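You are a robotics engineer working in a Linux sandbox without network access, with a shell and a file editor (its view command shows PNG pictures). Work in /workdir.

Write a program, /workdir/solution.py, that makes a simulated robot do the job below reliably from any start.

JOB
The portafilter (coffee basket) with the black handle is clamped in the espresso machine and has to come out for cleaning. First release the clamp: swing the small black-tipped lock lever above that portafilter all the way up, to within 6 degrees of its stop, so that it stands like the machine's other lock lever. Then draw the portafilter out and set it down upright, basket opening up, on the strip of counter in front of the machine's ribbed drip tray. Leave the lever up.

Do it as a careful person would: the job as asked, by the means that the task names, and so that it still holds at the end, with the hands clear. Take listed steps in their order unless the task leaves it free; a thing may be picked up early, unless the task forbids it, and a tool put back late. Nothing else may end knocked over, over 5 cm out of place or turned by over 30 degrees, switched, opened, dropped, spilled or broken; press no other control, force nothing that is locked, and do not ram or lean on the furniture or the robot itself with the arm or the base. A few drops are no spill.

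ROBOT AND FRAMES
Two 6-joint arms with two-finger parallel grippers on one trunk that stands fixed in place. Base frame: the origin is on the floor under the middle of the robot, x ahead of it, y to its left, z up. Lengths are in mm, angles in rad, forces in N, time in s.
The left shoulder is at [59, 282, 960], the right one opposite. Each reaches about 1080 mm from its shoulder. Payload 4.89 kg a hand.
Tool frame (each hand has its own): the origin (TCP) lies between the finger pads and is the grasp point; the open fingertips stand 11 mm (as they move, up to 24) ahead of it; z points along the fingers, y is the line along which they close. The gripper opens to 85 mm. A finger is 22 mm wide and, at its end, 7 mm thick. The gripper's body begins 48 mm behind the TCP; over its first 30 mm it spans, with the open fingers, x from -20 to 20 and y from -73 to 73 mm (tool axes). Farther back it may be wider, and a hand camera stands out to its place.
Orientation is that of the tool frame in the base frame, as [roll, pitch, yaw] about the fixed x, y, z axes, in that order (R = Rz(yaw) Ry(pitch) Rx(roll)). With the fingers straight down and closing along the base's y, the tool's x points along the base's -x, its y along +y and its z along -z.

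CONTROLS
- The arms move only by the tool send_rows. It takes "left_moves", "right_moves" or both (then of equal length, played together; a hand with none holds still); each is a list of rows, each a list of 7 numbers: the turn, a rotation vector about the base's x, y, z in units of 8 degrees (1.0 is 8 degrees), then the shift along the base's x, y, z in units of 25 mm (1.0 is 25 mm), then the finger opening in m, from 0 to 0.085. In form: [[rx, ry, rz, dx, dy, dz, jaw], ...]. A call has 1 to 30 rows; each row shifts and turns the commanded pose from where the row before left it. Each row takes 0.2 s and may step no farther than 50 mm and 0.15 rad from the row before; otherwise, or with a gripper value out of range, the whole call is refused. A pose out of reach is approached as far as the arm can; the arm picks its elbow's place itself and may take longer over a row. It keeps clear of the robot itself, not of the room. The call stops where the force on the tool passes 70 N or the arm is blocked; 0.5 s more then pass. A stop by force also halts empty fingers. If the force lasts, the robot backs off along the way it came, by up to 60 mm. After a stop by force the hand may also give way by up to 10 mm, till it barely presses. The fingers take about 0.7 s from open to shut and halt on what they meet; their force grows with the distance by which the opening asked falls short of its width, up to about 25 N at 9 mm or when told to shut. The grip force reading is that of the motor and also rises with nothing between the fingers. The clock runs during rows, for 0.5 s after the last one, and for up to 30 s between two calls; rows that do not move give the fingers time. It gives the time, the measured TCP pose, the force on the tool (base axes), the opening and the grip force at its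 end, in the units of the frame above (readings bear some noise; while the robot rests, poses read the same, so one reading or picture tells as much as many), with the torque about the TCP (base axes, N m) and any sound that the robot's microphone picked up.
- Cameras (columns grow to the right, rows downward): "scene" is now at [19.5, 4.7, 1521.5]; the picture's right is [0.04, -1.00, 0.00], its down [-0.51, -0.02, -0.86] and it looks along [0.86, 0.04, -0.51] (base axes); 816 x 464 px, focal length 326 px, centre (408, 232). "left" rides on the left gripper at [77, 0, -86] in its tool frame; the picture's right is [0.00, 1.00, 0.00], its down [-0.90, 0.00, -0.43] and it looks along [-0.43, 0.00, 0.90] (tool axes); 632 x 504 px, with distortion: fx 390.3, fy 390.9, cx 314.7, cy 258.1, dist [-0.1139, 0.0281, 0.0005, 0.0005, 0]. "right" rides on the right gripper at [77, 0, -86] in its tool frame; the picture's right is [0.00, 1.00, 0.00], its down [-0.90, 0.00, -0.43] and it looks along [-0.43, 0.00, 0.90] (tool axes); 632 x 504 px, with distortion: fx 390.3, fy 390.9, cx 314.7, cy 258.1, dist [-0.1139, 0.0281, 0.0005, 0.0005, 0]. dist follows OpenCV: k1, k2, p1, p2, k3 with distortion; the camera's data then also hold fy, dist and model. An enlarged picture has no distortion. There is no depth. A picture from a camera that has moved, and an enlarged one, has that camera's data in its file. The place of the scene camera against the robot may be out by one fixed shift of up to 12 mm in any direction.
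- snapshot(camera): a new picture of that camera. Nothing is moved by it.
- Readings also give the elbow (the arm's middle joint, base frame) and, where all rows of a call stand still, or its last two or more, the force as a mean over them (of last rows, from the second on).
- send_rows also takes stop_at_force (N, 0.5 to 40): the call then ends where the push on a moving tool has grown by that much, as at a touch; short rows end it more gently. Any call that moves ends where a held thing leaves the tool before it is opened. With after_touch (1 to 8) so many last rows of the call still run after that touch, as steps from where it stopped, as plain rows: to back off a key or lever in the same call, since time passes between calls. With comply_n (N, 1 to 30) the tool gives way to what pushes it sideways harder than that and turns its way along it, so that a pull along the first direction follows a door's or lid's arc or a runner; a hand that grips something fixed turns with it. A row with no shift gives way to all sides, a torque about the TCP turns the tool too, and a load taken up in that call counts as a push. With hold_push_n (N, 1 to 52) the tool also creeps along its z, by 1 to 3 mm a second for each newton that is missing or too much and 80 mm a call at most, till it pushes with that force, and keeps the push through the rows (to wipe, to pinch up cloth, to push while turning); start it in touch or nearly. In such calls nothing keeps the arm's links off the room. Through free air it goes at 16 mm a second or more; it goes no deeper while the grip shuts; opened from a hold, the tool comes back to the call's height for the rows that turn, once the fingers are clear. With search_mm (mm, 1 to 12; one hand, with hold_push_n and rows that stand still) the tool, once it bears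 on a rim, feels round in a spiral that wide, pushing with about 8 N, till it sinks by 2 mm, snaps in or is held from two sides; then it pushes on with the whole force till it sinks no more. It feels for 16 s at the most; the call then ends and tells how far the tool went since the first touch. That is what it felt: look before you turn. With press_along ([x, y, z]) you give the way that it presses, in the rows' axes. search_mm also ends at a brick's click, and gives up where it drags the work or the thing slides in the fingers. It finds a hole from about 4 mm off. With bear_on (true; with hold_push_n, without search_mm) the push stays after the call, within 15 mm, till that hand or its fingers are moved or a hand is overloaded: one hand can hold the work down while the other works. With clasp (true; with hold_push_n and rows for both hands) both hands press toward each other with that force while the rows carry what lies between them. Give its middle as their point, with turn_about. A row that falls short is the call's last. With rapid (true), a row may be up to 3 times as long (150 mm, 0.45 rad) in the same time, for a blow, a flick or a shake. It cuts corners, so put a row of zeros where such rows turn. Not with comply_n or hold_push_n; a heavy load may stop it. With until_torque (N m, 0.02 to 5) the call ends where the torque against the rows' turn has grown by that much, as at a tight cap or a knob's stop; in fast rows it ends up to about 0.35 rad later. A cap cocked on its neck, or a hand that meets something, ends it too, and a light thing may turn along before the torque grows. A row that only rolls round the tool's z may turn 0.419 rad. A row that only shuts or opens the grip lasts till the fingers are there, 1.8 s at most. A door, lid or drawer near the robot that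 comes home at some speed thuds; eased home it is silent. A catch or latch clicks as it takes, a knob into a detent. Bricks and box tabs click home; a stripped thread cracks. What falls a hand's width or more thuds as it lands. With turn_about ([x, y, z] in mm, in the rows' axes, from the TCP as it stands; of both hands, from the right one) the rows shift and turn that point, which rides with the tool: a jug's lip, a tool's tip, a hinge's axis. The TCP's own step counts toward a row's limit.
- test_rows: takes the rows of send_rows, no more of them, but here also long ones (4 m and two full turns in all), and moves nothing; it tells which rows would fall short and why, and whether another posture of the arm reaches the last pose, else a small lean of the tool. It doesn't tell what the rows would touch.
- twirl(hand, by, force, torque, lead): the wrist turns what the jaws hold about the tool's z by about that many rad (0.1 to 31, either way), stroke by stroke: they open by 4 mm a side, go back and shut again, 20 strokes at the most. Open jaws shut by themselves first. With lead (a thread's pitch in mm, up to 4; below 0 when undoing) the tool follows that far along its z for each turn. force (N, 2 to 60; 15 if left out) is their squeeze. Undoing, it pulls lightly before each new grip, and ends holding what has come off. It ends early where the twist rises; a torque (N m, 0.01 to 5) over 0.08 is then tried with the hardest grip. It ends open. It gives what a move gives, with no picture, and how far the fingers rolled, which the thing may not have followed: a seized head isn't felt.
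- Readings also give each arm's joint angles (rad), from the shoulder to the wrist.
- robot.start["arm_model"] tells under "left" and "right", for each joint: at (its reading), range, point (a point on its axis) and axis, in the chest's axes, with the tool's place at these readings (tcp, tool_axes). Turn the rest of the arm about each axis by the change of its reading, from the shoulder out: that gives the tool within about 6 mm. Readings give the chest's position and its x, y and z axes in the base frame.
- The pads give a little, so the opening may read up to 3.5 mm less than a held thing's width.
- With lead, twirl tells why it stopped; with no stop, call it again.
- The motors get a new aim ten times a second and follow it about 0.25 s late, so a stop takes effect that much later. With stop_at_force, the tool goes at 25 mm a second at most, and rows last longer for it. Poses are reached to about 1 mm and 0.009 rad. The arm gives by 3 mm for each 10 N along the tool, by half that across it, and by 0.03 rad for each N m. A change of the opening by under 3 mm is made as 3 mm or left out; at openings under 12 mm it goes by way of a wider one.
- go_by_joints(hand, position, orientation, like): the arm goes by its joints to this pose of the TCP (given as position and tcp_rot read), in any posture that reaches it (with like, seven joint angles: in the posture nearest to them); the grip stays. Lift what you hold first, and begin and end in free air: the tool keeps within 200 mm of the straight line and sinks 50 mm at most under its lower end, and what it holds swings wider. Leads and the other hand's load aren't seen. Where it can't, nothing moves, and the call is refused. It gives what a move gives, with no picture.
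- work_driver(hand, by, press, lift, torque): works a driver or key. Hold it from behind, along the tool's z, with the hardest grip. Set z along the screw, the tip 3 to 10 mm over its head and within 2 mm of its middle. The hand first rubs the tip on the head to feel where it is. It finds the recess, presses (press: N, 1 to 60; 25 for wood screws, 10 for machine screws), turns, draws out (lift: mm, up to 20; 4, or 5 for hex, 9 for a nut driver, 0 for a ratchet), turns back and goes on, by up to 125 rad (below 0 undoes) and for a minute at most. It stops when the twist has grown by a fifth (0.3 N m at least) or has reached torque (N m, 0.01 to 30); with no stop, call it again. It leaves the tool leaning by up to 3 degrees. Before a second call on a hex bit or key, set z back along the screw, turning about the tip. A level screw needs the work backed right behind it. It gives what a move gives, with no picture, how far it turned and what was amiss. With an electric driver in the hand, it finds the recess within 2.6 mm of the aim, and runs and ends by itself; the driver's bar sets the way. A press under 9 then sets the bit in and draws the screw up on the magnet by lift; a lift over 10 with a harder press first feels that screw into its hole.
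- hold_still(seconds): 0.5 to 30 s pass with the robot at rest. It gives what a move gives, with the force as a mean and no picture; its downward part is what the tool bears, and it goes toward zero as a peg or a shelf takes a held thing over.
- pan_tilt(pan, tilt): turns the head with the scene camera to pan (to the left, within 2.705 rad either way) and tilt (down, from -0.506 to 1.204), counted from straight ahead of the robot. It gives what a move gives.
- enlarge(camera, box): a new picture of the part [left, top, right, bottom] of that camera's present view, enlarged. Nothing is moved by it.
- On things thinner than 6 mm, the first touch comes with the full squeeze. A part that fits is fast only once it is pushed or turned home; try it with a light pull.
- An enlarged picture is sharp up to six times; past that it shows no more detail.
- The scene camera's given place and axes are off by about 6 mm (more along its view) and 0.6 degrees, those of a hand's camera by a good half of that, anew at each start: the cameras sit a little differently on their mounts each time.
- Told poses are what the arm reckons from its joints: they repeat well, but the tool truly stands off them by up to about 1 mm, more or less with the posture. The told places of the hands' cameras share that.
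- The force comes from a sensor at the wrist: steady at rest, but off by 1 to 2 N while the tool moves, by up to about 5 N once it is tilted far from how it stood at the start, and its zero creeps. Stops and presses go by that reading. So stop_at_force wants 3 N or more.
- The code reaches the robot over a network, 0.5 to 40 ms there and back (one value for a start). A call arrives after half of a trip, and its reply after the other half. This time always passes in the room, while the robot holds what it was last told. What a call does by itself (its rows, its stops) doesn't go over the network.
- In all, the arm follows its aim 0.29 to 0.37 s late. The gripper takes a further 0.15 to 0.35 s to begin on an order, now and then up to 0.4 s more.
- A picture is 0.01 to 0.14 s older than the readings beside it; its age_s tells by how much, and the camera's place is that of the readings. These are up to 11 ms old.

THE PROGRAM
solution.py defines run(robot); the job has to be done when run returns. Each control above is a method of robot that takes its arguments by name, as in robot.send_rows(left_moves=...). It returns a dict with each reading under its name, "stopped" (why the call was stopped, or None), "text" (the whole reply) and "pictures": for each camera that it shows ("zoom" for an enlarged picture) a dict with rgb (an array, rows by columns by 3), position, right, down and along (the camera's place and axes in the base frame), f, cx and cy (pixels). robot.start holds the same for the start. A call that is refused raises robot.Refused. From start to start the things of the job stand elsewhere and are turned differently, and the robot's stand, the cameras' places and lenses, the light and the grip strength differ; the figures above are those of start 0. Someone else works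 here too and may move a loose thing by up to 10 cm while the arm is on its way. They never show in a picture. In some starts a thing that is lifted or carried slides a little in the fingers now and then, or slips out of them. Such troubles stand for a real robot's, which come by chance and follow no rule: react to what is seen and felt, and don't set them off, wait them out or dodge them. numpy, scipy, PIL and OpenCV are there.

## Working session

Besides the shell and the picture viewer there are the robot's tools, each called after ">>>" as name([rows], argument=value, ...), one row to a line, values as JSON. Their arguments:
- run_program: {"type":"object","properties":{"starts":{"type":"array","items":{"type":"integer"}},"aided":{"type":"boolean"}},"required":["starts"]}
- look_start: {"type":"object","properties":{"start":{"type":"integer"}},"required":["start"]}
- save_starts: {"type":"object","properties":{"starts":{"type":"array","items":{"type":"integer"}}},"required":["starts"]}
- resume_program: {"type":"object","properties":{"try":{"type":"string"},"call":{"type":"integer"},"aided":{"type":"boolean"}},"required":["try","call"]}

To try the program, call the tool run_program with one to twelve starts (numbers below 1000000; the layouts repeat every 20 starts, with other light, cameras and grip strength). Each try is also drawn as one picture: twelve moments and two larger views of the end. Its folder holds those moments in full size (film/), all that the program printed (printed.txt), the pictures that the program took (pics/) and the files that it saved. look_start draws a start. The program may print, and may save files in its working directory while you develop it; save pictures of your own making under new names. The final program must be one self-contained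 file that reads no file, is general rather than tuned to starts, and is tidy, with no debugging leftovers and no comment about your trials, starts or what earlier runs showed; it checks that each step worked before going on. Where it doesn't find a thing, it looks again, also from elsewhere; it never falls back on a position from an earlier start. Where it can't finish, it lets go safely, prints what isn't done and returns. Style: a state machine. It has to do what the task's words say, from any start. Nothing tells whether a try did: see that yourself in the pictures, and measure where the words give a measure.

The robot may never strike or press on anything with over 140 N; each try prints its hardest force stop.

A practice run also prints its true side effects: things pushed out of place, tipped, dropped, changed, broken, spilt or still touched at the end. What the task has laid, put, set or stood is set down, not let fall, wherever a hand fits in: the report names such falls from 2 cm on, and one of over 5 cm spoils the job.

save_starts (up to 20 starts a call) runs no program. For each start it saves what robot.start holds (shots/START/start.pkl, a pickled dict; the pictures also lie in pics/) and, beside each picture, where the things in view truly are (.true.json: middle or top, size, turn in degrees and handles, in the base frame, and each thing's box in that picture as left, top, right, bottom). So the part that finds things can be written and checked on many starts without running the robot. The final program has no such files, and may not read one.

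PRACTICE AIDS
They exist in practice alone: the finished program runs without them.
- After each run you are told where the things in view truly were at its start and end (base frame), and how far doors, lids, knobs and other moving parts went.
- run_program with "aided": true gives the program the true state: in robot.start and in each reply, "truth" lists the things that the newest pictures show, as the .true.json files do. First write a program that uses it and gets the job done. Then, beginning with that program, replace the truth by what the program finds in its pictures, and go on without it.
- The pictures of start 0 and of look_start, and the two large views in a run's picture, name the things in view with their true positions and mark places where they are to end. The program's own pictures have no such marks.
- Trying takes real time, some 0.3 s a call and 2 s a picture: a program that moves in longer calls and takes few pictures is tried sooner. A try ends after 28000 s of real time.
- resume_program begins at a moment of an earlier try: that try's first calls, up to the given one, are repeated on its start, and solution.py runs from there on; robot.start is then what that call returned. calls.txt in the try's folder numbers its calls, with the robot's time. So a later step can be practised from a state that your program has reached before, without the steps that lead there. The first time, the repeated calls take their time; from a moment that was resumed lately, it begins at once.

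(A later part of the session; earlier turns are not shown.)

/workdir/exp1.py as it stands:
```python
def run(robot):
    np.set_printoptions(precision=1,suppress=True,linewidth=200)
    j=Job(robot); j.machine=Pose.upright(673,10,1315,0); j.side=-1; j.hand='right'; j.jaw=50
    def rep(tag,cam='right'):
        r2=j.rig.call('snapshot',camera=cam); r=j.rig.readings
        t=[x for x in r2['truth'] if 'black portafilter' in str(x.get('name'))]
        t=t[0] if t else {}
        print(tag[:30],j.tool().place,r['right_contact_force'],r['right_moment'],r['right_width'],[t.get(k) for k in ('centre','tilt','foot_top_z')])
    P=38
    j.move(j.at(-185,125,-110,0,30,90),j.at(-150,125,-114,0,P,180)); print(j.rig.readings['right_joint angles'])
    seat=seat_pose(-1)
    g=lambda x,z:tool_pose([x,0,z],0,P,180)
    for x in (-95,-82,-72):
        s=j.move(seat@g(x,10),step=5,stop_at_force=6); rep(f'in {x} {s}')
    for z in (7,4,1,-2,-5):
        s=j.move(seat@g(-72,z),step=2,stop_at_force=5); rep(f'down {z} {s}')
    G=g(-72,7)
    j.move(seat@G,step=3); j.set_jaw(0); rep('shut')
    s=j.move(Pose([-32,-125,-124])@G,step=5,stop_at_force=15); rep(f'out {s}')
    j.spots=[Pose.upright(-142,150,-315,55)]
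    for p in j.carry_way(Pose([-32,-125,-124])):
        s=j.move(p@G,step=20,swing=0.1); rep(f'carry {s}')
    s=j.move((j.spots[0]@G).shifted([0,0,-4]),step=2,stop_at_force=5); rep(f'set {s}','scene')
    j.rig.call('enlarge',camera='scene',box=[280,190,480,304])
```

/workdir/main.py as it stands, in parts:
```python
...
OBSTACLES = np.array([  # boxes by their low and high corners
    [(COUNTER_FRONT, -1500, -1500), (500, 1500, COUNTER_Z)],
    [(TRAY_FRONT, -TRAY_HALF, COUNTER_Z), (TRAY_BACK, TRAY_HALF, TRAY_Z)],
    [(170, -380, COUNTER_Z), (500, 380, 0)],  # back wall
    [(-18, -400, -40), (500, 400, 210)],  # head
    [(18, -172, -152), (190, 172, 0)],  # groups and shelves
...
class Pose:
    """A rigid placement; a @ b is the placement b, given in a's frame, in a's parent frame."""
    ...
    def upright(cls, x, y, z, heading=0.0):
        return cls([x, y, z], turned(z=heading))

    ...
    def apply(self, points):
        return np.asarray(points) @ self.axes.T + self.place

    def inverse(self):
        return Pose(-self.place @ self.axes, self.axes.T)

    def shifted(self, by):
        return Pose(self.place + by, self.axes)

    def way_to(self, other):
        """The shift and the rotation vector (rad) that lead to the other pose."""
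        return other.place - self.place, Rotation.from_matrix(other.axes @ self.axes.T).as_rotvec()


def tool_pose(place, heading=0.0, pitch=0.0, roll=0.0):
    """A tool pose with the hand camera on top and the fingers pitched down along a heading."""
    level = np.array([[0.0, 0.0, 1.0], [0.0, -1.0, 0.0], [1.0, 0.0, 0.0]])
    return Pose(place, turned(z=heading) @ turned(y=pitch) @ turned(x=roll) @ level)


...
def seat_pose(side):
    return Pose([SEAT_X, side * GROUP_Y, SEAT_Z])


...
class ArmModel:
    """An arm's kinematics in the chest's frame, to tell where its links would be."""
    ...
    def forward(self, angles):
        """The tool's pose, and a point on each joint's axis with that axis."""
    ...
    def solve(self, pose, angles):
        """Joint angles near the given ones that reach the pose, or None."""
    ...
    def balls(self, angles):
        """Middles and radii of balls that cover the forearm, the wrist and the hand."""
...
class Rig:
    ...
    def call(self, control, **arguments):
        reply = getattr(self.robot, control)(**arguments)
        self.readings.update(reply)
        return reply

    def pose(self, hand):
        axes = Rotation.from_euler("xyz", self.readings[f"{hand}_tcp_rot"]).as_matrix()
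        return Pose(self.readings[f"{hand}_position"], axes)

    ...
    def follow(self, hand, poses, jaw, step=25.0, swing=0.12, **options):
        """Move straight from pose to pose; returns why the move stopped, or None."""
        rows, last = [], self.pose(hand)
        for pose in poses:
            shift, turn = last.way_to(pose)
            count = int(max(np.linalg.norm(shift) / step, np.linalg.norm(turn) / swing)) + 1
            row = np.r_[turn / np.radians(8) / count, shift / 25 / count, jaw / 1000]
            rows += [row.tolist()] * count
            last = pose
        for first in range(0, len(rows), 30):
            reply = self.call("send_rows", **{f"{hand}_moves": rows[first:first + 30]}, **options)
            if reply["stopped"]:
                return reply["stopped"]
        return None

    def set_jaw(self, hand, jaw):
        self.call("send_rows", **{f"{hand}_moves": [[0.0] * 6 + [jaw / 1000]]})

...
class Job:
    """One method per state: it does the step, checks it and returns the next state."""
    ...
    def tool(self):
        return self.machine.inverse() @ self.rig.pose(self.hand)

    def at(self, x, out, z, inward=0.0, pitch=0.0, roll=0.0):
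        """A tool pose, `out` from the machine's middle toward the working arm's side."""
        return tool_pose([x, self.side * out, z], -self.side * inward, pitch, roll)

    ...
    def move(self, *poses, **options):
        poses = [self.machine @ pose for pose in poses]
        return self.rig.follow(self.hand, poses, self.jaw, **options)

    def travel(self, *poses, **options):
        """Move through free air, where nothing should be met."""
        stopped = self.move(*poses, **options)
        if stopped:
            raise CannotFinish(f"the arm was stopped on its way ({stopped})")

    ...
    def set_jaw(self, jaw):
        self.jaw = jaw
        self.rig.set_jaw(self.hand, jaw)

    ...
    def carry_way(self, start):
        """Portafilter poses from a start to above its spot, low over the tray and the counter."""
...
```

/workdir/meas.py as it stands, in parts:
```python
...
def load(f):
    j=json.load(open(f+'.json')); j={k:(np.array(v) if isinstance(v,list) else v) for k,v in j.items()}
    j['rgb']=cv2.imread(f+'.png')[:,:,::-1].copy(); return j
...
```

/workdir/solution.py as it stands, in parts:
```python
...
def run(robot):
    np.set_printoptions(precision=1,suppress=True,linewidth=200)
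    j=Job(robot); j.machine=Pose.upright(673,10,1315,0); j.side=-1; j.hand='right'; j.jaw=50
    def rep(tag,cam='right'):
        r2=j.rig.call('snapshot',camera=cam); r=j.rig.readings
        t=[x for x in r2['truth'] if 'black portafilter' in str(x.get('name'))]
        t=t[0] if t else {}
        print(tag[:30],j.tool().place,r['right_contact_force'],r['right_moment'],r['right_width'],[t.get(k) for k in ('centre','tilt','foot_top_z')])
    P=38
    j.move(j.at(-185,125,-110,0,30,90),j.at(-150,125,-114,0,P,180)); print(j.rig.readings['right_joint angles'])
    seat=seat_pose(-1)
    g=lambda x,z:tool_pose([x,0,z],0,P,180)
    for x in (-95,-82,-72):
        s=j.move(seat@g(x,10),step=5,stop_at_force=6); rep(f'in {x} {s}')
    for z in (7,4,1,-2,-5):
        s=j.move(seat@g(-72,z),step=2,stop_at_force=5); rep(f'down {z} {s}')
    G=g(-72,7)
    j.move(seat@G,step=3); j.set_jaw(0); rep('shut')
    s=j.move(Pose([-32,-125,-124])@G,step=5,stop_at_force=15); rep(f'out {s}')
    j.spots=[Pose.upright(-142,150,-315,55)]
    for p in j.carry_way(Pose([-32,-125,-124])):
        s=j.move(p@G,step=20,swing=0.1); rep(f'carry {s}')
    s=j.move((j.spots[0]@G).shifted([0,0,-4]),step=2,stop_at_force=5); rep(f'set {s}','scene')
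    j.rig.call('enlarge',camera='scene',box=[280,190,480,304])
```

>>> resume_program(try="018_start100", call=20, aided=true)

```text
start 100: the program ran to its end; ended at 86 s after 35 calls; force stops 0; side effects: espresso wand was changed; portafilter black was dropped, not set down; picture: runs/020_start100/film.png
truly, at the start (base frame, mm): right group lock lever middle [627.0, -115.0, 1287.0], turned to 55.0 degrees (shut 0.0, open 55.0); black portafilter middle [681.0, -115.0, 1187.0], turned -90.0 degrees; coffee station edge top [515.0, 30.0, 980.0], turned -90.0 degrees; left group lock lever middle [624.0, 135.0, 1336.0], turned to 0.0 degrees (shut 0.0, open 55.0); hot water knob middle [665.0, 290.0, 1395.0], turned to 0.0 degrees (shut 0.0, open 90.0); left short key middle [671.0, 168.0, 1390.0], slid to -0.0 (shut 0.0, open 4.0); left long key middle [671.0, 135.0, 1390.0], slid to -0.0 (shut 0.0, open 4.0); left group piston middle [740.0, 135.0, 1234.0], slid to 0.0 (shut 0.0, open 28.0); left flush key middle [671.0, 102.0, 1390.0], slid to -0.0 (shut 0.0, open 4.0); steam wand middle [628.0, -270.0, 1370.0], slid to 0.0 (shut 0.0, open 105.0); cappuccino cup middle [749.0, 300.0, 1491.0], turned -180.0 degrees; steam knob middle [665.0, -270.0, 1395.0], turned to 0.0 degrees (shut 0.0, open 90.0); cappuccino cup middle [749.0, 185.0, 1491.0], turned -180.0 degrees; right flush key middle [671.0, -148.0, 1390.0], slid to -0.0 (shut 0.0, open 4.0); right long key middle [671.0, -115.0, 1390.0], slid to -0.0 (shut 0.0, open 4.0); right short key middle [671.0, -82.0, 1390.0], slid to -0.0 (shut 0.0, open 4.0)
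truly, at the end (base frame, mm): right group lock lever middle [624.0, -115.0, 1336.0], turned to 0.0 degrees (shut 0.0, open 55.0); coffee station edge top [515.0, 30.0, 980.0], turned -90.0 degrees; left group piston middle [740.0, 135.0, 1234.0], slid to 0.0 (shut 0.0, open 28.0); left group lock lever middle [624.0, 135.0, 1336.0], turned to 0.0 degrees (shut 0.0, open 55.0); hot water knob middle [665.0, 290.0, 1395.0], turned to 0.0 degrees (shut 0.0, open 90.0); right group piston middle [740.0, -115.0, 1234.0], slid to 0.0 (shut 0.0, open 28.0); steel milk jug middle [509.0, -326.0, 1030.0], turned 20.0 degrees; left flush key middle [671.0, 102.0, 1390.0], slid to -0.0 (shut 0.0, open 4.0); left long key middle [671.0, 135.0, 1390.0], slid to -0.0 (shut 0.0, open 4.0); left short key middle [671.0, 168.0, 1390.0], slid to -0.0 (shut 0.0, open 4.0)
truly, parts that move: right group lock lever turns from 0 (shut) to 55 (open) degrees: 55 at the start, -0 to 55 on the way, 0 at the end; left group lock lever turns from 0 (shut) to 55 (open) degrees: 0 at the start, 0 to 0 on the way, 0 at the end; hot water knob turns from 0 (shut) to 90 (open) degrees: 0 at the start, 0 to 0 on the way, 0 at the end; left short key slides from 0 (shut) to 4 (open) mm: -0 at the start, -0 to -0 on the way, -0 at the end; left long key slides from 0 (shut) to 4 (open) mm: -0 at the start, -0 to -0 on the way, -0 at the end; left group piston slides from 0 (shut) to 28 (open) mm: 0 at the start, 0 to 0 on the way, 0 at the end; left flush key slides from 0 (shut) to 4 (open) mm: -0 at the start, -0 to -0 on the way, -0 at the end; steam wand slides from 0 (shut) to 105 (open) mm: 0 at the start, 0 to 9.1 on the way, 9.1 at the end
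[0.532, 0.126, 0.0, 1.346, -0.799, -2.009, 3.061]
in -95 None [-147.7 -127.7 -112.8] [1.4, 2.0, 3.3] [-0.24, 0.53, -0.25] 50.1 [[681.0, -115.0, 1187.0], 0, [1170.0, 1203.0]]
in -82 None [-136.7 -129.6 -112.3] [2.5, 2.3, 3.1] [-0.29, 0.59, -0.29] 50.1 [[681.0, -115.0, 1187.0], 0, [1170.0, 1203.0]]
in -72 None [-126.3 -131.2 -112.7] [2.1, 2.4, 2.7] [-0.28, 0.5, -0.31] 50.1 [[681.0, -115.0, 1187.0], 0, [1170.0, 1203.0]]
down 7 None [ -17.6 -148.7 -117.5] [2.7, 3.1, 2.4] [-0.3, 0.56, -0.32] 50.1 [[684.0, -124.0, 1187.0], 0, [1170.0, 1203.0]]
down 4 None [ -17.3 -149.5 -117.5] [3.2, 2.9, 2.2] [-0.29, 0.56, -0.29] 50.1 [[684.0, -124.0, 1187.0], 0, [1170.0, 1204.0]]
down 1 None [ -15.8 -149.3 -118. ] [3.1, 2.7, 2.6] [-0.29, 0.61, -0.27] 50.1 [[684.0, -124.0, 1187.0], 0, [1170.0, 1203.0]]
down -2 None [ -15.6 -149.9 -118.9] [2.4, 2.5, 2.9] [-0.29, 0.56, -0.26] 50.1 [[684.0, -124.0, 1187.0], 0, [1170.0, 1203.0]]
down -5 None [ -14.5 -149.6 -118.8] [2.7, 2.7, 3.0] [-0.34, 0.6, -0.3] 50.1 [[684.0, -124.0, 1187.0], 0, [1170.0, 1203.0]]
shut [  -9.5 -149.1 -117.4] [3.5, 3.7, 3.7] [-0.3, 0.57, -0.27] 24.3 [[687.0, -135.0, 1187.0], 0, [1170.0, 1204.0]]
out None [ -12.5 -148.8 -117.1] [4.0, 2.6, 3.0] [-0.32, 0.55, -0.21] 24.3 [[684.0, -135.0, 1187.0], 0, [1170.0, 1204.0]]
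carry None [ -16.7 -150.6 -124.4] [4.2, 3.1, 5.9] [-0.18, 0.47, -0.16] 24.3 [[680.0, -136.0, 1184.0], 7, [1155.0, 1212.0]]
carry stopped in row 8 (right  [-134.8 -114.2 -184.8] [2.8, 2.0, 2.0] [-0.32, 0.5, -0.06] 0.0 [[447.0, -87.0, 993.0], 84, [918.0, 1067.0]]
carry None [-194.   -68.2 -286.7] [2.1, 1.7, 0.7] [-0.22, 0.31, 0.06] 0.0 [[319.0, -86.0, 17.0], 0, [0.0, 34.0]]
carry None [-184.1   91.1 -285.4] [1.9, 1.2, 0.5] [-0.18, 0.25, 0.12] 0.0 [[319.0, -86.0, 17.0], 0, [0.0, 34.0]]
set None [-182.6   91.2 -311.2] [2.5, 2.0, 3.2] [-0.21, 0.34, 0.18] 0.0 [None, None, None]
```

```bash
cd /workdir && python -c "
import pickle
s=pickle.load(open('shots/0/start.pkl','rb'))
print(s['arm_model']['right']['range'])
"; cat t7.py; cat runs/020_start100/calls.txt | sed -n 20,32p
```

```text
[[-2.96706, 2.96706], [-1.65806, 1.95477], [0.0, 0.0], [0.03491, 2.86234], [-1.15192, 4.76475], [-2.96706, 2.96706], [-3.05433, 3.05433]]
import pickle,types,time
from main import *
np.set_printoptions(precision=1,suppress=True,linewidth=200)
s=pickle.load(open('shots/4/start.pkl','rb'))
for O in ((623,10),(623,110),(723,10),(723,110)):
    j=Job(types.SimpleNamespace(start=s)); j.machine=Pose([*O,1315]); j.side=-1; j.hand='right'
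    j.rig.readings['right_joint angles']=[.5,-.4,0,1.9,-.2,-1.8,0]
    C=lambda *p:j.rig.clearance('right',j.machine,p)
    j.spots=[Pose.upright(SPOT_X,150,-315,66)]
    st=seat_pose(-1).shifted([-99,0,0]); t=time.time()
    print(O,np.array([C(p@grip_pose()) for p in [seat_pose(-1),st,*j.carry_way(st),j.spots[0]]]),np.array([C(j.at(-225,120,-140,25,40)),C(j.at(-215,330,-90,10,45))]),round(time.time()-t,2))
    print('   spots',[np.array([C(Pose.upright(SPOT_X,y,-315,66)@grip_pose(p)) for y in (70,110,150,190,230)]) for p in (25,40,55,75)])
print(grip_pose().place)
20 39.0 s snapshot
21 44.8 s send_rows
22 46.1 s send_rows
23 46.1 s snapshot
24 47.4 s send_rows
25 47.4 s snapshot
26 48.8 s send_rows
27 48.8 s snapshot
28 56.5 s send_rows
29 63.2 s send_rows
30 64.1 s send_rows
31 64.1 s snapshot
32 66.0 s send_rows
```

```bash
cd /workdir && cat > t9.py <<'EOF'
import pickle,types,time
from main import *
np.set_printoptions(precision=2,suppress=True,linewidth=200)
s=pickle.load(open('shots/4/start.pkl','rb'))
arm=ArmModel(s['arm_model']['right'])
def ev(O,pose,q):
    chest=Pose([-O[0],-O[1],960-1315])
    q=arm.solve(chest.inverse()@pose,np.array(q,float))
    if q is None: return None
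    m,r=arm.balls(q); m=chest.apply(m)[:-4,None]; r=r[:-4]
    g=np.linalg.norm(m-np.clip(m,OBSTACLES[:,0],OBSTACLES[:,1]),axis=2)-r[:,None]
    return q,round(g.min()),int(g.min(axis=0).argmin()),chest.apply(arm.forward(q)[1][4:6]).round().tolist()
if __name__=='__main__':
  for O in ((623,10),(623,110),(723,10),(723,110)):
    print(O)
    for n,p in (('seat',seat_pose(-1)),('out',Pose([-32,-125,-224])),('spot55',Pose.upright(-146,150,-315,55))):
        print('  flipped',n,ev(O,p@tool_pose([-72,0,7],0,38),[.5,-.4,0,1.9,-.2,-1.8,0]))
        print('  natural',n,ev(O,p@tool_pose([-72,0,7],0,38,180),[.5,0,0,1.9,3,1.3,0]))
EOF
python t9.py
```

```text
(623, 10)
  flipped seat (array([ 0.41,  0.32,  0.  ,  1.1 , -0.86, -1.89,  0.26]), -18, 6, [[-86.0, -216.0, 107.0], [-137.0, -99.0, 107.0]])
  natural seat (array([0.41, 0.04, 0.  , 1.82, 2.73, 1.89, 0.26]), -19, 6, [[-205.0, -267.0, -45.0], [-255.0, -151.0, -45.0]])
  flipped out (array([ 0.51,  0.15,  0.  ,  1.57, -0.58, -1.97,  0.33]), 44, 6, [[-174.0, -203.0, 7.0], [-237.0, -92.0, 7.0]])
  natural out (array([ 0.51, -0.03,  0.  ,  2.17,  2.98,  1.97,  0.33]), 117, 1, [[-291.0, -269.0, -142.0], [-353.0, -158.0, -142.0]])
  flipped spot55 (array([ 0.64,  0.3 ,  0.  ,  1.62, -0.34, -1.32, -0.2 ]), 55, 6, [[-170.0, -130.0, -82.0], [-246.0, -28.0, -82.0]])
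  natural spot55 (array([ 0.64,  0.25,  0.  ,  2.16,  3.3 ,  1.32, -0.2 ]), 55, 0, [[-272.0, -205.0, -236.0], [-348.0, -103.0, -236.0]])
(623, 110)
  flipped seat (array([ 0.59,  0.54,  0.  ,  0.79, -1.  , -2.02,  0.39]), -18, 6, [[-69.0, -193.0, 104.0], [-139.0, -87.0, 104.0]])
  natural seat (array([0.59, 0.2 , 0.  , 1.64, 2.65, 2.02, 0.39]), -19, 6, [[-183.0, -269.0, -42.0], [-253.0, -163.0, -42.0]])
  flipped out (array([ 0.71,  0.36,  0.  ,  1.32, -0.69, -2.11,  0.48]), 17, 6, [[-159.0, -175.0, 2.0], [-241.0, -79.0, 2.0]])
  natural out (array([0.71, 0.14, 0.  , 1.97, 2.89, 2.11, 0.48]), 117, 1, [[-267.0, -268.0, -138.0], [-349.0, -172.0, -138.0]])
  flipped spot55 (array([ 0.8 ,  0.49,  0.  ,  1.33, -0.41, -1.44, -0.1 ]), 49, 6, [[-162.0, -110.0, -81.0], [-253.0, -21.0, -81.0]])
  natural spot55 (array([ 0.8 ,  0.42,  0.  ,  1.91,  3.23,  1.44, -0.1 ]), 46, 0, [[-249.0, -198.0, -237.0], [-340.0, -110.0, -237.0]])
(723, 10)
  flipped seat (array([ 0.34,  0.56,  0.  ,  0.74, -0.96, -1.83,  0.21]), -18, 6, [[-94.0, -224.0, 108.0], [-136.0, -104.0, 108.0]])
  natural seat (array([0.34, 0.24, 0.  , 1.6 , 2.72, 1.83, 0.21]), -19, 6, [[-214.0, -266.0, -46.0], [-256.0, -146.0, -46.0]])
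  flipped out (array([ 0.41,  0.32,  0.  ,  1.35, -0.6 , -1.89,  0.26]), 57, 6, [[-185.0, -216.0, 8.0], [-236.0, -99.0, 8.0]])
  natural out (array([0.41, 0.15, 0.  , 1.99, 3.  , 1.89, 0.26]), 117, 1, [[-304.0, -267.0, -144.0], [-354.0, -151.0, -144.0]])
  flipped spot55 (array([ 0.52,  0.46,  0.  ,  1.39, -0.43, -1.23, -0.28]), 54, 0, [[-177.0, -143.0, -83.0], [-240.0, -33.0, -83.0]])
  natural spot55 (array([ 0.52,  0.37,  0.  ,  1.98,  3.21,  1.23, -0.28]), 54, 0, [[-290.0, -208.0, -235.0], [-353.0, -98.0, -235.0]])
(723, 110)
  flipped seat None
  natural seat (array([0.5 , 0.37, 0.  , 1.42, 2.63, 1.96, 0.32]), -19, 6, [[-194.0, -268.0, -44.0], [-255.0, -157.0, -44.0]])
  flipped out (array([ 0.59,  0.51,  0.  ,  1.09, -0.72, -2.02,  0.39]), 35, 6, [[-168.0, -193.0, 5.0], [-238.0, -87.0, 5.0]])
  natural out (array([0.59, 0.29, 0.  , 1.8 , 2.9 , 2.02, 0.39]), 117, 1, [[-282.0, -269.0, -141.0], [-352.0, -163.0, -141.0]])
  flipped spot55 (array([ 0.67,  0.64,  0.  ,  1.11, -0.51, -1.35, -0.18]), 53, 6, [[-168.0, -125.0, -81.0], [-248.0, -26.0, -81.0]])
  natural spot55 (array([ 0.67,  0.52,  0.  ,  1.74,  3.15,  1.35, -0.18]), 53, 0, [[-267.0, -204.0, -237.0], [-346.0, -105.0, -237.0]])
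```

```bash
cd /workdir && cp main.py main_v3.py && cat > edlib.py <<'EOF'
s=open('main.py').read()
def rep(a,b):
    global s
    assert s.count(a)==1,(s.count(a),a)
    s=s.replace(a,b)
def between(a,b,new):
    global s
    i=s.index(a); j=s.index(b,i)
    s=s[:i]+new+s[j:]
def save(): open('main.py','w').write(s)
EOF
python - <<'EOF'
from edlib import *
rep('''                return reply["stopped"]
        return None
''','''                return reply["stopped"]
        shift, turn = self.pose(hand).way_to(last)
        arrived = np.linalg.norm(shift) < 10 and np.linalg.norm(turn) < 0.1
        return None if arrived else "it fell short of its pose"
''')
save()
s=open('exp1.py').read()
s=s.replace("j.move(j.at(-185,125,-110,0,30,90),j.at(-150,125,-114,0,P,180));","""j.travel(j.at(-245,170,-50,15,5)); p=j.machine@j.at(-245,170,-70,15,30,180)
    j.rig.call("go_by_joints", hand='right', position=p.place.tolist(),orientation=Rotation.from_matrix(p.axes).as_euler("xyz").tolist(),like=[.3,-.3,0,2,2.7,1.6,0])
    j.travel(j.at(-150,125,-114,0,P,180));""")
s=s.replace("rep(f'in {x} {s}')","rep(f'in {x} {s}'); assert not s")
open('exp1.py','w').write(s)
EOF
cat main.py exp1.py > solution.py
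```

```text
(no output)
```

>>> resume_program(try="018_start100", call=20, aided=true)

```text
start 100: the program ran to its end; ended at 80 s after 35 calls; force stops 0; side effects: portafilter black tipped; portafilter black was dropped, not set down; picture: runs/021_start100/film.png
truly, at the start (base frame, mm): right group lock lever middle [627.0, -115.0, 1287.0], turned to 55.0 degrees (shut 0.0, open 55.0); black portafilter middle [681.0, -115.0, 1187.0], turned -90.0 degrees; coffee station edge top [515.0, 30.0, 980.0], turned -90.0 degrees; left group lock lever middle [624.0, 135.0, 1336.0], turned to 0.0 degrees (shut 0.0, open 55.0); hot water knob middle [665.0, 290.0, 1395.0], turned to 0.0 degrees (shut 0.0, open 90.0); left short key middle [671.0, 168.0, 1390.0], slid to -0.0 (shut 0.0, open 4.0); left long key middle [671.0, 135.0, 1390.0], slid to -0.0 (shut 0.0, open 4.0); left group piston middle [740.0, 135.0, 1234.0], slid to 0.0 (shut 0.0, open 28.0); left flush key middle [671.0, 102.0, 1390.0], slid to -0.0 (shut 0.0, open 4.0); steam wand middle [628.0, -270.0, 1370.0], slid to 0.0 (shut 0.0, open 105.0); cappuccino cup middle [749.0, 300.0, 1491.0], turned -180.0 degrees; steam knob middle [665.0, -270.0, 1395.0], turned to 0.0 degrees (shut 0.0, open 90.0); cappuccino cup middle [749.0, 185.0, 1491.0], turned -180.0 degrees; right flush key middle [671.0, -148.0, 1390.0], slid to -0.0 (shut 0.0, open 4.0); right long key middle [671.0, -115.0, 1390.0], slid to -0.0 (shut 0.0, open 4.0); right short key middle [671.0, -82.0, 1390.0], slid to -0.0 (shut 0.0, open 4.0)
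truly, at the end (base frame, mm): right group lock lever middle [624.0, -115.0, 1336.0], turned to 0.0 degrees (shut 0.0, open 55.0); coffee station edge top [515.0, 30.0, 980.0], turned -90.0 degrees; left group piston middle [740.0, 135.0, 1234.0], slid to 0.0 (shut 0.0, open 28.0); left group lock lever middle [624.0, 135.0, 1336.0], turned to 0.0 degrees (shut 0.0, open 55.0); hot water knob middle [665.0, 290.0, 1395.0], turned to 0.0 degrees (shut 0.0, open 90.0); right group piston middle [740.0, -115.0, 1234.0], slid to 0.0 (shut 0.0, open 28.0); steel milk jug middle [509.0, -326.0, 1030.0], turned 20.0 degrees; left flush key middle [671.0, 102.0, 1390.0], slid to -0.0 (shut 0.0, open 4.0); left long key middle [671.0, 135.0, 1390.0], slid to -0.0 (shut 0.0, open 4.0); left short key middle [671.0, 168.0, 1390.0], slid to -0.0 (shut 0.0, open 4.0)
truly, parts that move: right group lock lever turns from 0 (shut) to 55 (open) degrees: 55 at the start, 0 to 55 on the way, 0 at the end; left group lock lever turns from 0 (shut) to 55 (open) degrees: 0 at the start, 0 to 0 on the way, 0 at the end; hot water knob turns from 0 (shut) to 90 (open) degrees: 0 at the start, 0 to 0 on the way, 0 at the end; left short key slides from 0 (shut) to 4 (open) mm: -0 at the start, -0 to -0 on the way, -0 at the end; left long key slides from 0 (shut) to 4 (open) mm: -0 at the start, -0 to -0 on the way, -0 at the end; left group piston slides from 0 (shut) to 28 (open) mm: 0 at the start, 0 to 0 on the way, 0 at the end; left flush key slides from 0 (shut) to 4 (open) mm: -0 at the start, -0 to -0 on the way, -0 at the end; steam wand slides from 0 (shut) to 105 (open) mm: 0 at the start, 0 to 0 on the way, 0 at the end
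[0.51, -0.136, 0.0, 1.981, 2.686, 1.967, 0.333]
in -95 None [ -27.6 -124.9 -113.9] [2.2, 2.1, 2.6] [-0.24, 0.48, -0.26] 50.1 [[681.0, -115.0, 1187.0], 0, [1170.0, 1203.0]]
in -82 None [ -15.  -125.2 -114.5] [1.8, 2.1, 3.0] [-0.26, 0.5, -0.27] 50.1 [[681.0, -115.0, 1187.0], 0, [1170.0, 1203.0]]
in -72 None [  -5.  -124.1 -114.8] [2.3, 1.7, 2.5] [-0.22, 0.49, -0.23] 50.1 [[681.0, -115.0, 1187.0], 0, [1170.0, 1203.0]]
down 7 None [  -5.1 -126.  -117.9] [2.1, 2.4, 2.9] [-0.27, 0.52, -0.29] 50.1 [[681.0, -115.0, 1187.0], 0, [1170.0, 1203.0]]
down 4 None [  -5.  -124.9 -121. ] [2.3, 1.9, 3.4] [-0.24, 0.6, -0.23] 50.1 [[681.0, -115.0, 1187.0], 0, [1170.0, 1203.0]]
down 1 None [  -5.3 -124.2 -123.7] [1.8, 2.4, 2.9] [-0.28, 0.5, -0.28] 50.1 [[681.0, -115.0, 1187.0], 0, [1170.0, 1203.0]]
down -2 None [  -5.2 -125.6 -126.4] [2.9, 2.6, 3.2] [-0.27, 0.62, -0.32] 50.1 [[681.0, -115.0, 1187.0], 0, [1170.0, 1203.0]]
down -5 None [  -4.1 -124.9 -130.4] [2.9, 1.9, 2.8] [-0.23, 0.58, -0.23] 50.1 [[681.0, -115.0, 1187.0], 0, [1170.0, 1203.0]]
shut [  -5.  -125.1 -118.1] [2.4, 2.1, 2.7] [-0.21, 0.53, -0.24] 24.3 [[681.0, -115.0, 1187.0], 0, [1170.0, 1204.0]]
out stopped in row 18 (right h [ -93.6 -125.2 -115.8] [2.4, 2.3, 2.7] [-0.24, 0.54, -0.29] 0.0 [[423.0, -130.0, 945.0], 103, [845.0, 1045.0]]
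carry None [-103.5 -125.2 -217. ] [2.3, 2.3, 3.1] [-0.26, 0.56, -0.27] 0.0 [[434.0, -220.0, 16.0], 180, [-1.0, 34.0]]
carry None [-201.7  -92.  -217.3] [2.3, 1.6, 1.5] [-0.29, 0.39, 0.03] 0.0 [[434.0, -220.0, 16.0], 180, [-1.0, 34.0]]
carry None [-193.6  -67.8 -286. ] [2.2, 1.2, 1.5] [-0.28, 0.38, 0.1] 0.0 [[434.0, -220.0, 16.0], 180, [-1.0, 34.0]]
carry None [-183.    91.4 -286.1] [2.1, 1.8, 0.8] [-0.27, 0.31, 0.1] 0.0 [[434.0, -220.0, 16.0], 180, [-1.0, 34.0]]
set None [-183.3   91.4 -311. ] [2.2, 1.2, 3.1] [-0.16, 0.29, 0.15] 0.0 [None, None, None]
```

```bash
cd /workdir && cat > exphead.py <<'EOF'

np.set_printoptions(precision=1,suppress=True,linewidth=200)
def setup(robot,x,y):
    j=Job(robot); j.machine=Pose.upright(x,y,1315,0); j.side=-1; j.hand='right'; j.jaw=50
    def rep(tag,cam='right'):
        r2=j.rig.call('snapshot',camera=cam); r=j.rig.readings
        t=[x for x in r2['truth'] if 'black portafilter' in str(x.get('name'))]
        t=t[0] if t else {}
        print(tag[:22],j.tool().place,r['right_contact_force'],r['right_moment'],r['right_width'],[t.get(k) for k in ('centre','tilt','foot_top_z')])
        return t
    return j,rep
EOF
cat > exp1.py <<'EOF'
def run(robot):
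    j,rep=setup(robot,673,10)
    P=28
    seat=seat_pose(-1)
    g=lambda x,z:tool_pose([x,0,z],0,P)
    j.travel(seat@g(-200,9))
    for x in (-105,-95,-85):
        s=j.move(seat@g(x,9),step=4,stop_at_force=6); rep(f'in {x} {s}'); assert not s
    s=j.move(seat@g(-85,25),step=1,stop_at_force=5); rep(f'up {s}')
    for z in (7,5,3,1):
        s=j.move(seat@g(-85,z),step=2,stop_at_force=5); t=rep(f'down {z} {s}')
        if t['tilt']>0: break
    G=g(-85,z+2)
    j.move(seat@G,step=3); j.set_jaw(0); rep('shut')
    s=j.move(Pose([15,-125,-124])@G,step=5,stop_at_force=15); rep(f'out {s}')
    s=j.move(Pose([10,-125,-116])@G,step=2,stop_at_force=15); rep(f'lift {s}')
    s=j.move(Pose([-32,-125,-116])@G,step=5,stop_at_force=15); rep(f'out {s}')
    j.spots=[Pose.upright(-142,150,-315,66)]
    for p in j.carry_way(Pose([-32,-125,-124])):
        assert not s
        s=j.move(p@G,step=20,swing=0.1); rep(f'carry {s}')
    s=j.move((j.spots[0]@G).shifted([0,0,-4]),step=2,stop_at_force=5); rep(f'set {s}')
EOF
cat main.py exphead.py exp1.py > solution.py
```

```text
(no output)
```

>>> resume_program(try="018_start100", call=20, aided=true)

```text
start 100: the program ran to its end; ended at 74 s after 36 calls; force stops 0; side effects: portafilter black is still touched; picture: runs/022_start100/film.png
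truly, at the start (base frame, mm): right group lock lever middle [627.0, -115.0, 1287.0], turned to 55.0 degrees (shut 0.0, open 55.0); black portafilter middle [681.0, -115.0, 1187.0], turned -90.0 degrees; coffee station edge top [515.0, 30.0, 980.0], turned -90.0 degrees; left group lock lever middle [624.0, 135.0, 1336.0], turned to 0.0 degrees (shut 0.0, open 55.0); hot water knob middle [665.0, 290.0, 1395.0], turned to 0.0 degrees (shut 0.0, open 90.0); left short key middle [671.0, 168.0, 1390.0], slid to -0.0 (shut 0.0, open 4.0); left long key middle [671.0, 135.0, 1390.0], slid to -0.0 (shut 0.0, open 4.0); left group piston middle [740.0, 135.0, 1234.0], slid to 0.0 (shut 0.0, open 28.0); left flush key middle [671.0, 102.0, 1390.0], slid to -0.0 (shut 0.0, open 4.0); steam wand middle [628.0, -270.0, 1370.0], slid to 0.0 (shut 0.0, open 105.0); cappuccino cup middle [749.0, 300.0, 1491.0], turned -180.0 degrees; steam knob middle [665.0, -270.0, 1395.0], turned to 0.0 degrees (shut 0.0, open 90.0); cappuccino cup middle [749.0, 185.0, 1491.0], turned -180.0 degrees; right flush key middle [671.0, -148.0, 1390.0], slid to -0.0 (shut 0.0, open 4.0); right long key middle [671.0, -115.0, 1390.0], slid to -0.0 (shut 0.0, open 4.0); right short key middle [671.0, -82.0, 1390.0], slid to -0.0 (shut 0.0, open 4.0)
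truly, at the end (base frame, mm): right group lock lever middle [624.0, -115.0, 1336.0], turned to 0.0 degrees (shut 0.0, open 55.0); black portafilter middle [507.0, 104.0, 997.0], turned -27.0 degrees; coffee station edge top [515.0, 30.0, 980.0], turned -90.0 degrees; left group piston middle [740.0, 135.0, 1234.0], slid to 0.0 (shut 0.0, open 28.0); left group lock lever middle [624.0, 135.0, 1336.0], turned to 0.0 degrees (shut 0.0, open 55.0); right group piston middle [740.0, -115.0, 1234.0], slid to 0.0 (shut 0.0, open 28.0); hot water knob middle [665.0, 290.0, 1395.0], turned to 0.0 degrees (shut 0.0, open 90.0); steel milk jug middle [509.0, -326.0, 1030.0], turned 20.0 degrees; left flush key middle [671.0, 102.0, 1390.0], slid to -0.0 (shut 0.0, open 4.0); left long key middle [671.0, 135.0, 1390.0], slid to -0.0 (shut 0.0, open 4.0); left short key middle [671.0, 168.0, 1390.0], slid to -0.0 (shut 0.0, open 4.0); right short key middle [671.0, -82.0, 1390.0], slid to -0.0 (shut 0.0, open 4.0)
truly, parts that move: right group lock lever turns from 0 (shut) to 55 (open) degrees: 55 at the start, 0 to 55 on the way, 0 at the end; left group lock lever turns from 0 (shut) to 55 (open) degrees: 0 at the start, 0 to 0 on the way, 0 at the end; hot water knob turns from 0 (shut) to 90 (open) degrees: 0 at the start, 0 to 0 on the way, 0 at the end; left short key slides from 0 (shut) to 4 (open) mm: -0 at the start, -0 to -0 on the way, -0 at the end; left long key slides from 0 (shut) to 4 (open) mm: -0 at the start, -0 to -0 on the way, -0 at the end; left group piston slides from 0 (shut) to 28 (open) mm: 0 at the start, 0 to 0 on the way, 0 at the end; left flush key slides from 0 (shut) to 4 (open) mm: -0 at the start, -0 to -0 on the way, -0 at the end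; steam wand slides from 0 (shut) to 105 (open) mm: 0 at the start, 0 to 0 on the way, 0 at the end
in -105 None [ -39.4 -124.4 -115.5] [2.5, 2.0, 3.5] [-0.22, 0.63, -0.28] 50.1 [[681.0, -115.0, 1187.0], 0, [1170.0, 1203.0]]
in -95 None [ -27.8 -125.5 -115.4] [2.8, 2.4, 3.6] [-0.26, 0.69, -0.34] 50.1 [[681.0, -115.0, 1187.0], 0, [1170.0, 1203.0]]
in -85 None [ -18.1 -124.9 -116.2] [2.9, 1.7, 2.8] [-0.21, 0.55, -0.23] 50.1 [[681.0, -115.0, 1187.0], 0, [1170.0, 1203.0]]
up stopped in row 6 (r [ -17.5 -124.8 -114.6] [3.9, 2.1, 0.0] [-0.21, 0.61, -0.31] 50.1 [[681.0, -115.0, 1187.0], 0, [1170.0, 1203.0]]
down 7 None [ -18.7 -124.8 -117.2] [2.9, 2.2, 3.0] [-0.22, 0.59, -0.29] 50.1 [[681.0, -115.0, 1187.0], 0, [1170.0, 1203.0]]
down 5 None [ -17.8 -125.  -120.3] [3.2, 1.7, 3.3] [-0.2, 0.63, -0.24] 50.1 [[681.0, -115.0, 1187.0], 0, [1170.0, 1203.0]]
down 3 None [ -17.5 -124.9 -121.3] [3.2, 2.0, 3.0] [-0.21, 0.61, -0.26] 50.1 [[681.0, -115.0, 1187.0], 0, [1170.0, 1203.0]]
down 1 None [ -17.6 -125.1 -123.6] [3.0, 2.0, 3.6] [-0.21, 0.62, -0.27] 50.1 [[681.0, -115.0, 1187.0], 0, [1170.0, 1204.0]]
shut [ -18.3 -125.  -121.7] [3.7, 2.1, 5.6] [-0.19, 0.53, -0.26] 24.9 [[681.0, -115.0, 1187.0], 0, [1170.0, 1204.0]]
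out None [ -69.8 -124.9 -121.3] [4.7, 2.9, 2.6] [-0.23, 0.62, -0.37] 24.9 [[630.0, -115.0, 1187.0], 0, [1170.0, 1204.0]]
lift None [ -75.5 -125.  -113.4] [3.1, 2.6, -1.1] [-0.26, 0.94, -0.38] 24.9 [[624.0, -115.0, 1192.0], 3, [1170.0, 1215.0]]
out None [-116.6 -124.6 -113. ] [2.5, 1.8, -1.9] [-0.18, 0.86, -0.26] 24.9 [[581.0, -115.0, 1181.0], 13, [1142.0, 1221.0]]
carry None [-117.7 -125.3 -220.1] [1.9, 1.8, 2.4] [-0.08, 0.52, -0.2] 24.3 [[580.0, -116.0, 1077.0], 8, [1048.0, 1105.0]]
carry None [-210.3  -99.4 -221.7] [3.0, 1.7, -3.1] [-0.49, 0.66, 0.08] 24.3 [[480.0, -75.0, 1067.0], 19, [1018.0, 1116.0]]
carry None [-202.9  -78.8 -289.3] [2.5, 1.2, 0.7] [-0.31, 0.47, 0.11] 23.7 [[486.0, -52.0, 1003.0], 4, [979.0, 1027.0]]
carry None [-176.3   72.5 -290.2] [3.0, 0.4, -1.5] [-0.14, 0.31, 0.28] 23.7 [[507.0, 104.0, 1002.0], 3, [979.0, 1024.0]]
set stopped in row 6 ( [-176.2   72.5 -295.9] [2.4, 1.0, -1.4] [-0.09, 0.27, 0.28] 23.7 [[507.0, 104.0, 997.0], 0, [980.0, 1013.0]]
```

```bash
cd /workdir && cat > t10.py <<'EOF'
from t9 import *
G=tool_pose([-95,0,0],35,0,-90)
for O in ((623,10),(623,110),(723,10),(723,110)):
    print(O)
    for n,p in (('seat',seat_pose(-1)),('out',Pose([-32,-125,-124])),('low',Pose.upright(-32,0,-224,15)),('spot150',Pose.upright(-158,150,-315,30)),('spot230',Pose.upright(-158,230,-315,30))):
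        print('  ',n,ev(O,p@G,[.5,-.4,0,1.9,-.2,-1.8,-1.5]))
EOF
python t10.py
cat > exp1.py <<'EOF'
def run(robot):
    j,rep=setup(robot,673,10)
    seat=seat_pose(-1)
    G=tool_pose([-95,0,0],35,0,-90)
    j.travel(j.at(-165,190,-115,25,0,-90),seat@G@Pose([0,0,-75]))
    for d in (-12,0):
        s=j.move(seat@G@Pose([0,0,d]),step=4,stop_at_force=6); rep(f'in {d} {s}'); assert not s
    j.set_jaw(0); rep('shut')
    s=j.move(Pose([15,-125,-124])@G,step=5,stop_at_force=15); rep(f'out {s}')
    s=j.move(Pose([-32,-125,-124])@G,step=5,stop_at_force=15); rep(f'out {s}')
    for p in (Pose.upright(-32,0,-215,15),Pose.upright(-50,150,-215,25),Pose.upright(-160,190,-215,30),Pose.upright(-160,190,-260,30)):
        assert not s
        s=j.move(p@G,step=20,swing=0.1); rep(f'carry {s}')
    s=j.move((Pose.upright(-160,190,-315,30)@G).shifted([0,0,-4]),step=3,stop_at_force=5); rep(f'set {s}')
EOF
cat main.py exphead.py exp1.py > solution.py
```

```text
(623, 10)
   seat (array([ 0.09, -0.07,  0.  ,  1.88,  0.24, -1.05, -1.57]), 46, 5, [[-215.0, -390.0, -25.0], [-226.0, -264.0, -25.0]])
   out (array([ 0.13, -0.3 ,  0.  ,  2.07,  0.19, -1.09, -1.57]), 132, 5, [[-309.0, -389.0, -24.0], [-326.0, -263.0, -24.0]])
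   low (array([ 0.28, -0.02,  0.  ,  2.11,  0.52, -0.98, -1.57]), 56, 0, [[-245.0, -332.0, -124.0], [-279.0, -210.0, -124.0]])
   spot150 (array([ 0.6 ,  0.19,  0.  ,  2.16,  0.78, -1.04, -1.57]), 20, 0, [[-271.0, -222.0, -215.0], [-343.0, -117.0, -215.0]])
   spot230 (array([ 0.76,  0.33,  0.  ,  1.97,  0.73, -1.19, -1.57]), 21, 0, [[-256.0, -130.0, -214.0], [-343.0, -37.0, -214.0]])
(623, 110)
   seat (array([ 0.35,  0.06,  0.  ,  1.75,  0.24, -1.31, -1.57]), 46, 5, [[-183.0, -383.0, -25.0], [-227.0, -264.0, -25.0]])
   out (array([ 0.46, -0.12,  0.  ,  1.92,  0.23, -1.42, -1.57]), 132, 5, [[-269.0, -378.0, -24.0], [-325.0, -264.0, -24.0]])
   low (array([ 0.53,  0.15,  0.  ,  1.93,  0.5 , -1.22, -1.57]), 56, 0, [[-216.0, -320.0, -124.0], [-279.0, -210.0, -124.0]])
   spot150 (array([ 0.79,  0.36,  0.  ,  1.92,  0.71, -1.23, -1.57]), 21, 0, [[-253.0, -207.0, -214.0], [-343.0, -117.0, -214.0]])
   spot230 (array([ 0.9 ,  0.51,  0.  ,  1.69,  0.63, -1.34, -1.57]), 20, 0, [[-243.0, -116.0, -215.0], [-343.0, -37.0, -215.0]])
(723, 10)
   seat (array([ 0.07,  0.16,  0.  ,  1.65,  0.23, -1.03, -1.57]), 46, 5, [[-217.0, -391.0, -25.0], [-226.0, -264.0, -25.0]])
   out (array([ 0.09, -0.07,  0.  ,  1.88,  0.24, -1.05, -1.57]), 132, 5, [[-314.0, -390.0, -24.0], [-325.0, -264.0, -24.0]])
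   low (array([ 0.21,  0.18,  0.  ,  1.89,  0.5 , -0.91, -1.57]), 56, 0, [[-253.0, -334.0, -124.0], [-280.0, -210.0, -124.0]])
   spot150 (array([ 0.47,  0.33,  0.  ,  1.98,  0.73, -0.91, -1.57]), 20, 0, [[-285.0, -230.0, -215.0], [-343.0, -117.0, -215.0]])
   spot230 (array([ 0.62,  0.44,  0.  ,  1.8 ,  0.67, -1.06, -1.57]), 20, 0, [[-269.0, -140.0, -215.0], [-343.0, -37.0, -215.0]])
(723, 110)
   seat (array([ 0.28,  0.26,  0.  ,  1.52,  0.21, -1.24, -1.57]), 46, 5, [[-191.0, -386.0, -25.0], [-226.0, -264.0, -25.0]])
   out (array([ 0.35,  0.06,  0.  ,  1.75,  0.24, -1.31, -1.57]), 132, 5, [[-282.0, -383.0, -24.0], [-326.0, -264.0, -24.0]])
   low (array([ 0.42,  0.31,  0.  ,  1.72,  0.46, -1.12, -1.57]), 56, 0, [[-227.0, -326.0, -124.0], [-279.0, -210.0, -124.0]])
   spot150 (array([ 0.65,  0.47,  0.  ,  1.75,  0.65, -1.09, -1.57]), 20, 0, [[-266.0, -218.0, -215.0], [-343.0, -117.0, -215.0]])
   spot230 (array([ 0.76,  0.6 ,  0.  ,  1.53,  0.56, -1.2 , -1.57]), 20, 0, [[-255.0, -129.0, -215.0], [-343.0, -37.0, -215.0]])
```

>>> resume_program(try="018_start100", call=20, aided=true)

```text
start 100: the program ran to its end; ended at 70 s after 21 calls; force stops 0; side effects: portafilter black is still touched; picture: runs/023_start100/film.png
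truly, at the start (base frame, mm): right group lock lever middle [627.0, -115.0, 1287.0], turned to 55.0 degrees (shut 0.0, open 55.0); black portafilter middle [681.0, -115.0, 1187.0], turned -90.0 degrees; coffee station edge top [515.0, 30.0, 980.0], turned -90.0 degrees; left group lock lever middle [624.0, 135.0, 1336.0], turned to 0.0 degrees (shut 0.0, open 55.0); hot water knob middle [665.0, 290.0, 1395.0], turned to 0.0 degrees (shut 0.0, open 90.0); left short key middle [671.0, 168.0, 1390.0], slid to -0.0 (shut 0.0, open 4.0); left long key middle [671.0, 135.0, 1390.0], slid to -0.0 (shut 0.0, open 4.0); left group piston middle [740.0, 135.0, 1234.0], slid to 0.0 (shut 0.0, open 28.0); left flush key middle [671.0, 102.0, 1390.0], slid to -0.0 (shut 0.0, open 4.0); steam wand middle [628.0, -270.0, 1370.0], slid to 0.0 (shut 0.0, open 105.0); cappuccino cup middle [749.0, 300.0, 1491.0], turned -180.0 degrees; steam knob middle [665.0, -270.0, 1395.0], turned to 0.0 degrees (shut 0.0, open 90.0); cappuccino cup middle [749.0, 185.0, 1491.0], turned -180.0 degrees; right flush key middle [671.0, -148.0, 1390.0], slid to -0.0 (shut 0.0, open 4.0); right long key middle [671.0, -115.0, 1390.0], slid to -0.0 (shut 0.0, open 4.0); right short key middle [671.0, -82.0, 1390.0], slid to -0.0 (shut 0.0, open 4.0)
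truly, at the end (base frame, mm): right group lock lever middle [624.0, -115.0, 1336.0], turned to 0.0 degrees (shut 0.0, open 55.0); black portafilter middle [462.0, 171.0, 996.0], turned -60.0 degrees; coffee station edge top [515.0, 30.0, 980.0], turned -90.0 degrees; left group piston middle [740.0, 135.0, 1234.0], slid to 0.0 (shut 0.0, open 28.0); left group lock lever middle [624.0, 135.0, 1336.0], turned to 0.0 degrees (shut 0.0, open 55.0); hot water knob middle [665.0, 290.0, 1395.0], turned to 0.0 degrees (shut 0.0, open 90.0)
truly, parts that move: right group lock lever turns from 0 (shut) to 55 (open) degrees: 55 at the start, 0 to 55 on the way, 0 at the end; left group lock lever turns from 0 (shut) to 55 (open) degrees: 0 at the start, 0 to 0 on the way, 0 at the end; hot water knob turns from 0 (shut) to 90 (open) degrees: 0 at the start, 0 to 0 on the way, 0 at the end; left short key slides from 0 (shut) to 4 (open) mm: -0 at the start, -0 to -0 on the way, -0 at the end; left long key slides from 0 (shut) to 4 (open) mm: -0 at the start, -0 to -0 on the way, -0 at the end; left group piston slides from 0 (shut) to 28 (open) mm: 0 at the start, 0 to 0 on the way, 0 at the end; left flush key slides from 0 (shut) to 4 (open) mm: -0 at the start, -0 to -0 on the way, -0 at the end; steam wand slides from 0 (shut) to 105 (open) mm: 0 at the start, 0 to 0 on the way, 0 at the end
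in -12 None [ -38.6 -131.5 -124.5] [4.2, 1.7, 2.6] [-0.34, 0.43, 0.15] 50.1 [[681.0, -115.0, 1187.0], 0, [1170.0, 1203.0]]
in 0 None [ -27.9 -125.3 -124.8] [3.9, 1.5, 2.1] [-0.29, 0.35, 0.13] 50.1 [[681.0, -115.0, 1187.0], 0, [1170.0, 1203.0]]
shut [ -28.  -125.1 -124.7] [3.9, 1.5, 2.5] [-0.28, 0.39, 0.13] 25.2 [[681.0, -115.0, 1187.0], 0, [1170.0, 1204.0]]
out None [ -79.4 -125.2 -124.2] [5.2, 1.6, 2.8] [-0.31, 0.38, 0.14] 25.2 [[630.0, -115.0, 1187.0], 0, [1170.0, 1204.0]]
out None [-127.5 -125.2 -125. ] [4.1, 1.4, -0.9] [-0.25, 0.72, 0.17] 25.2 [[582.0, -115.0, 1186.0], 1, [1167.0, 1204.0]]
carry None [-124.1  -24.6 -215. ] [3.3, 1.5, 1.4] [-0.36, 0.61, 0.25] 25.2 [[584.0, -5.0, 1096.0], 0, [1078.0, 1113.0]]
carry None [-135.8  110.2 -215.4] [4.2, 0.0, 1.0] [-0.37, 0.53, 0.55] 25.2 [[570.0, 136.0, 1095.0], 1, [1077.0, 1113.0]]
carry None [-242.4  141.8 -213.3] [4.8, 0.1, 0.6] [-0.35, 0.51, 0.64] 25.2 [[462.0, 170.0, 1098.0], 0, [1080.0, 1115.0]]
carry None [-242.1  143.  -260.3] [4.0, 0.4, 0.5] [-0.35, 0.49, 0.5] 25.2 [[462.0, 171.0, 1051.0], 0, [1033.0, 1068.0]]
set None [-242.3  142.9 -315.2] [3.0, -0.8, 4.0] [-0.1, 0.1, 0.58] 25.2 [[462.0, 171.0, 996.0], 1, [978.0, 1015.0]]
```

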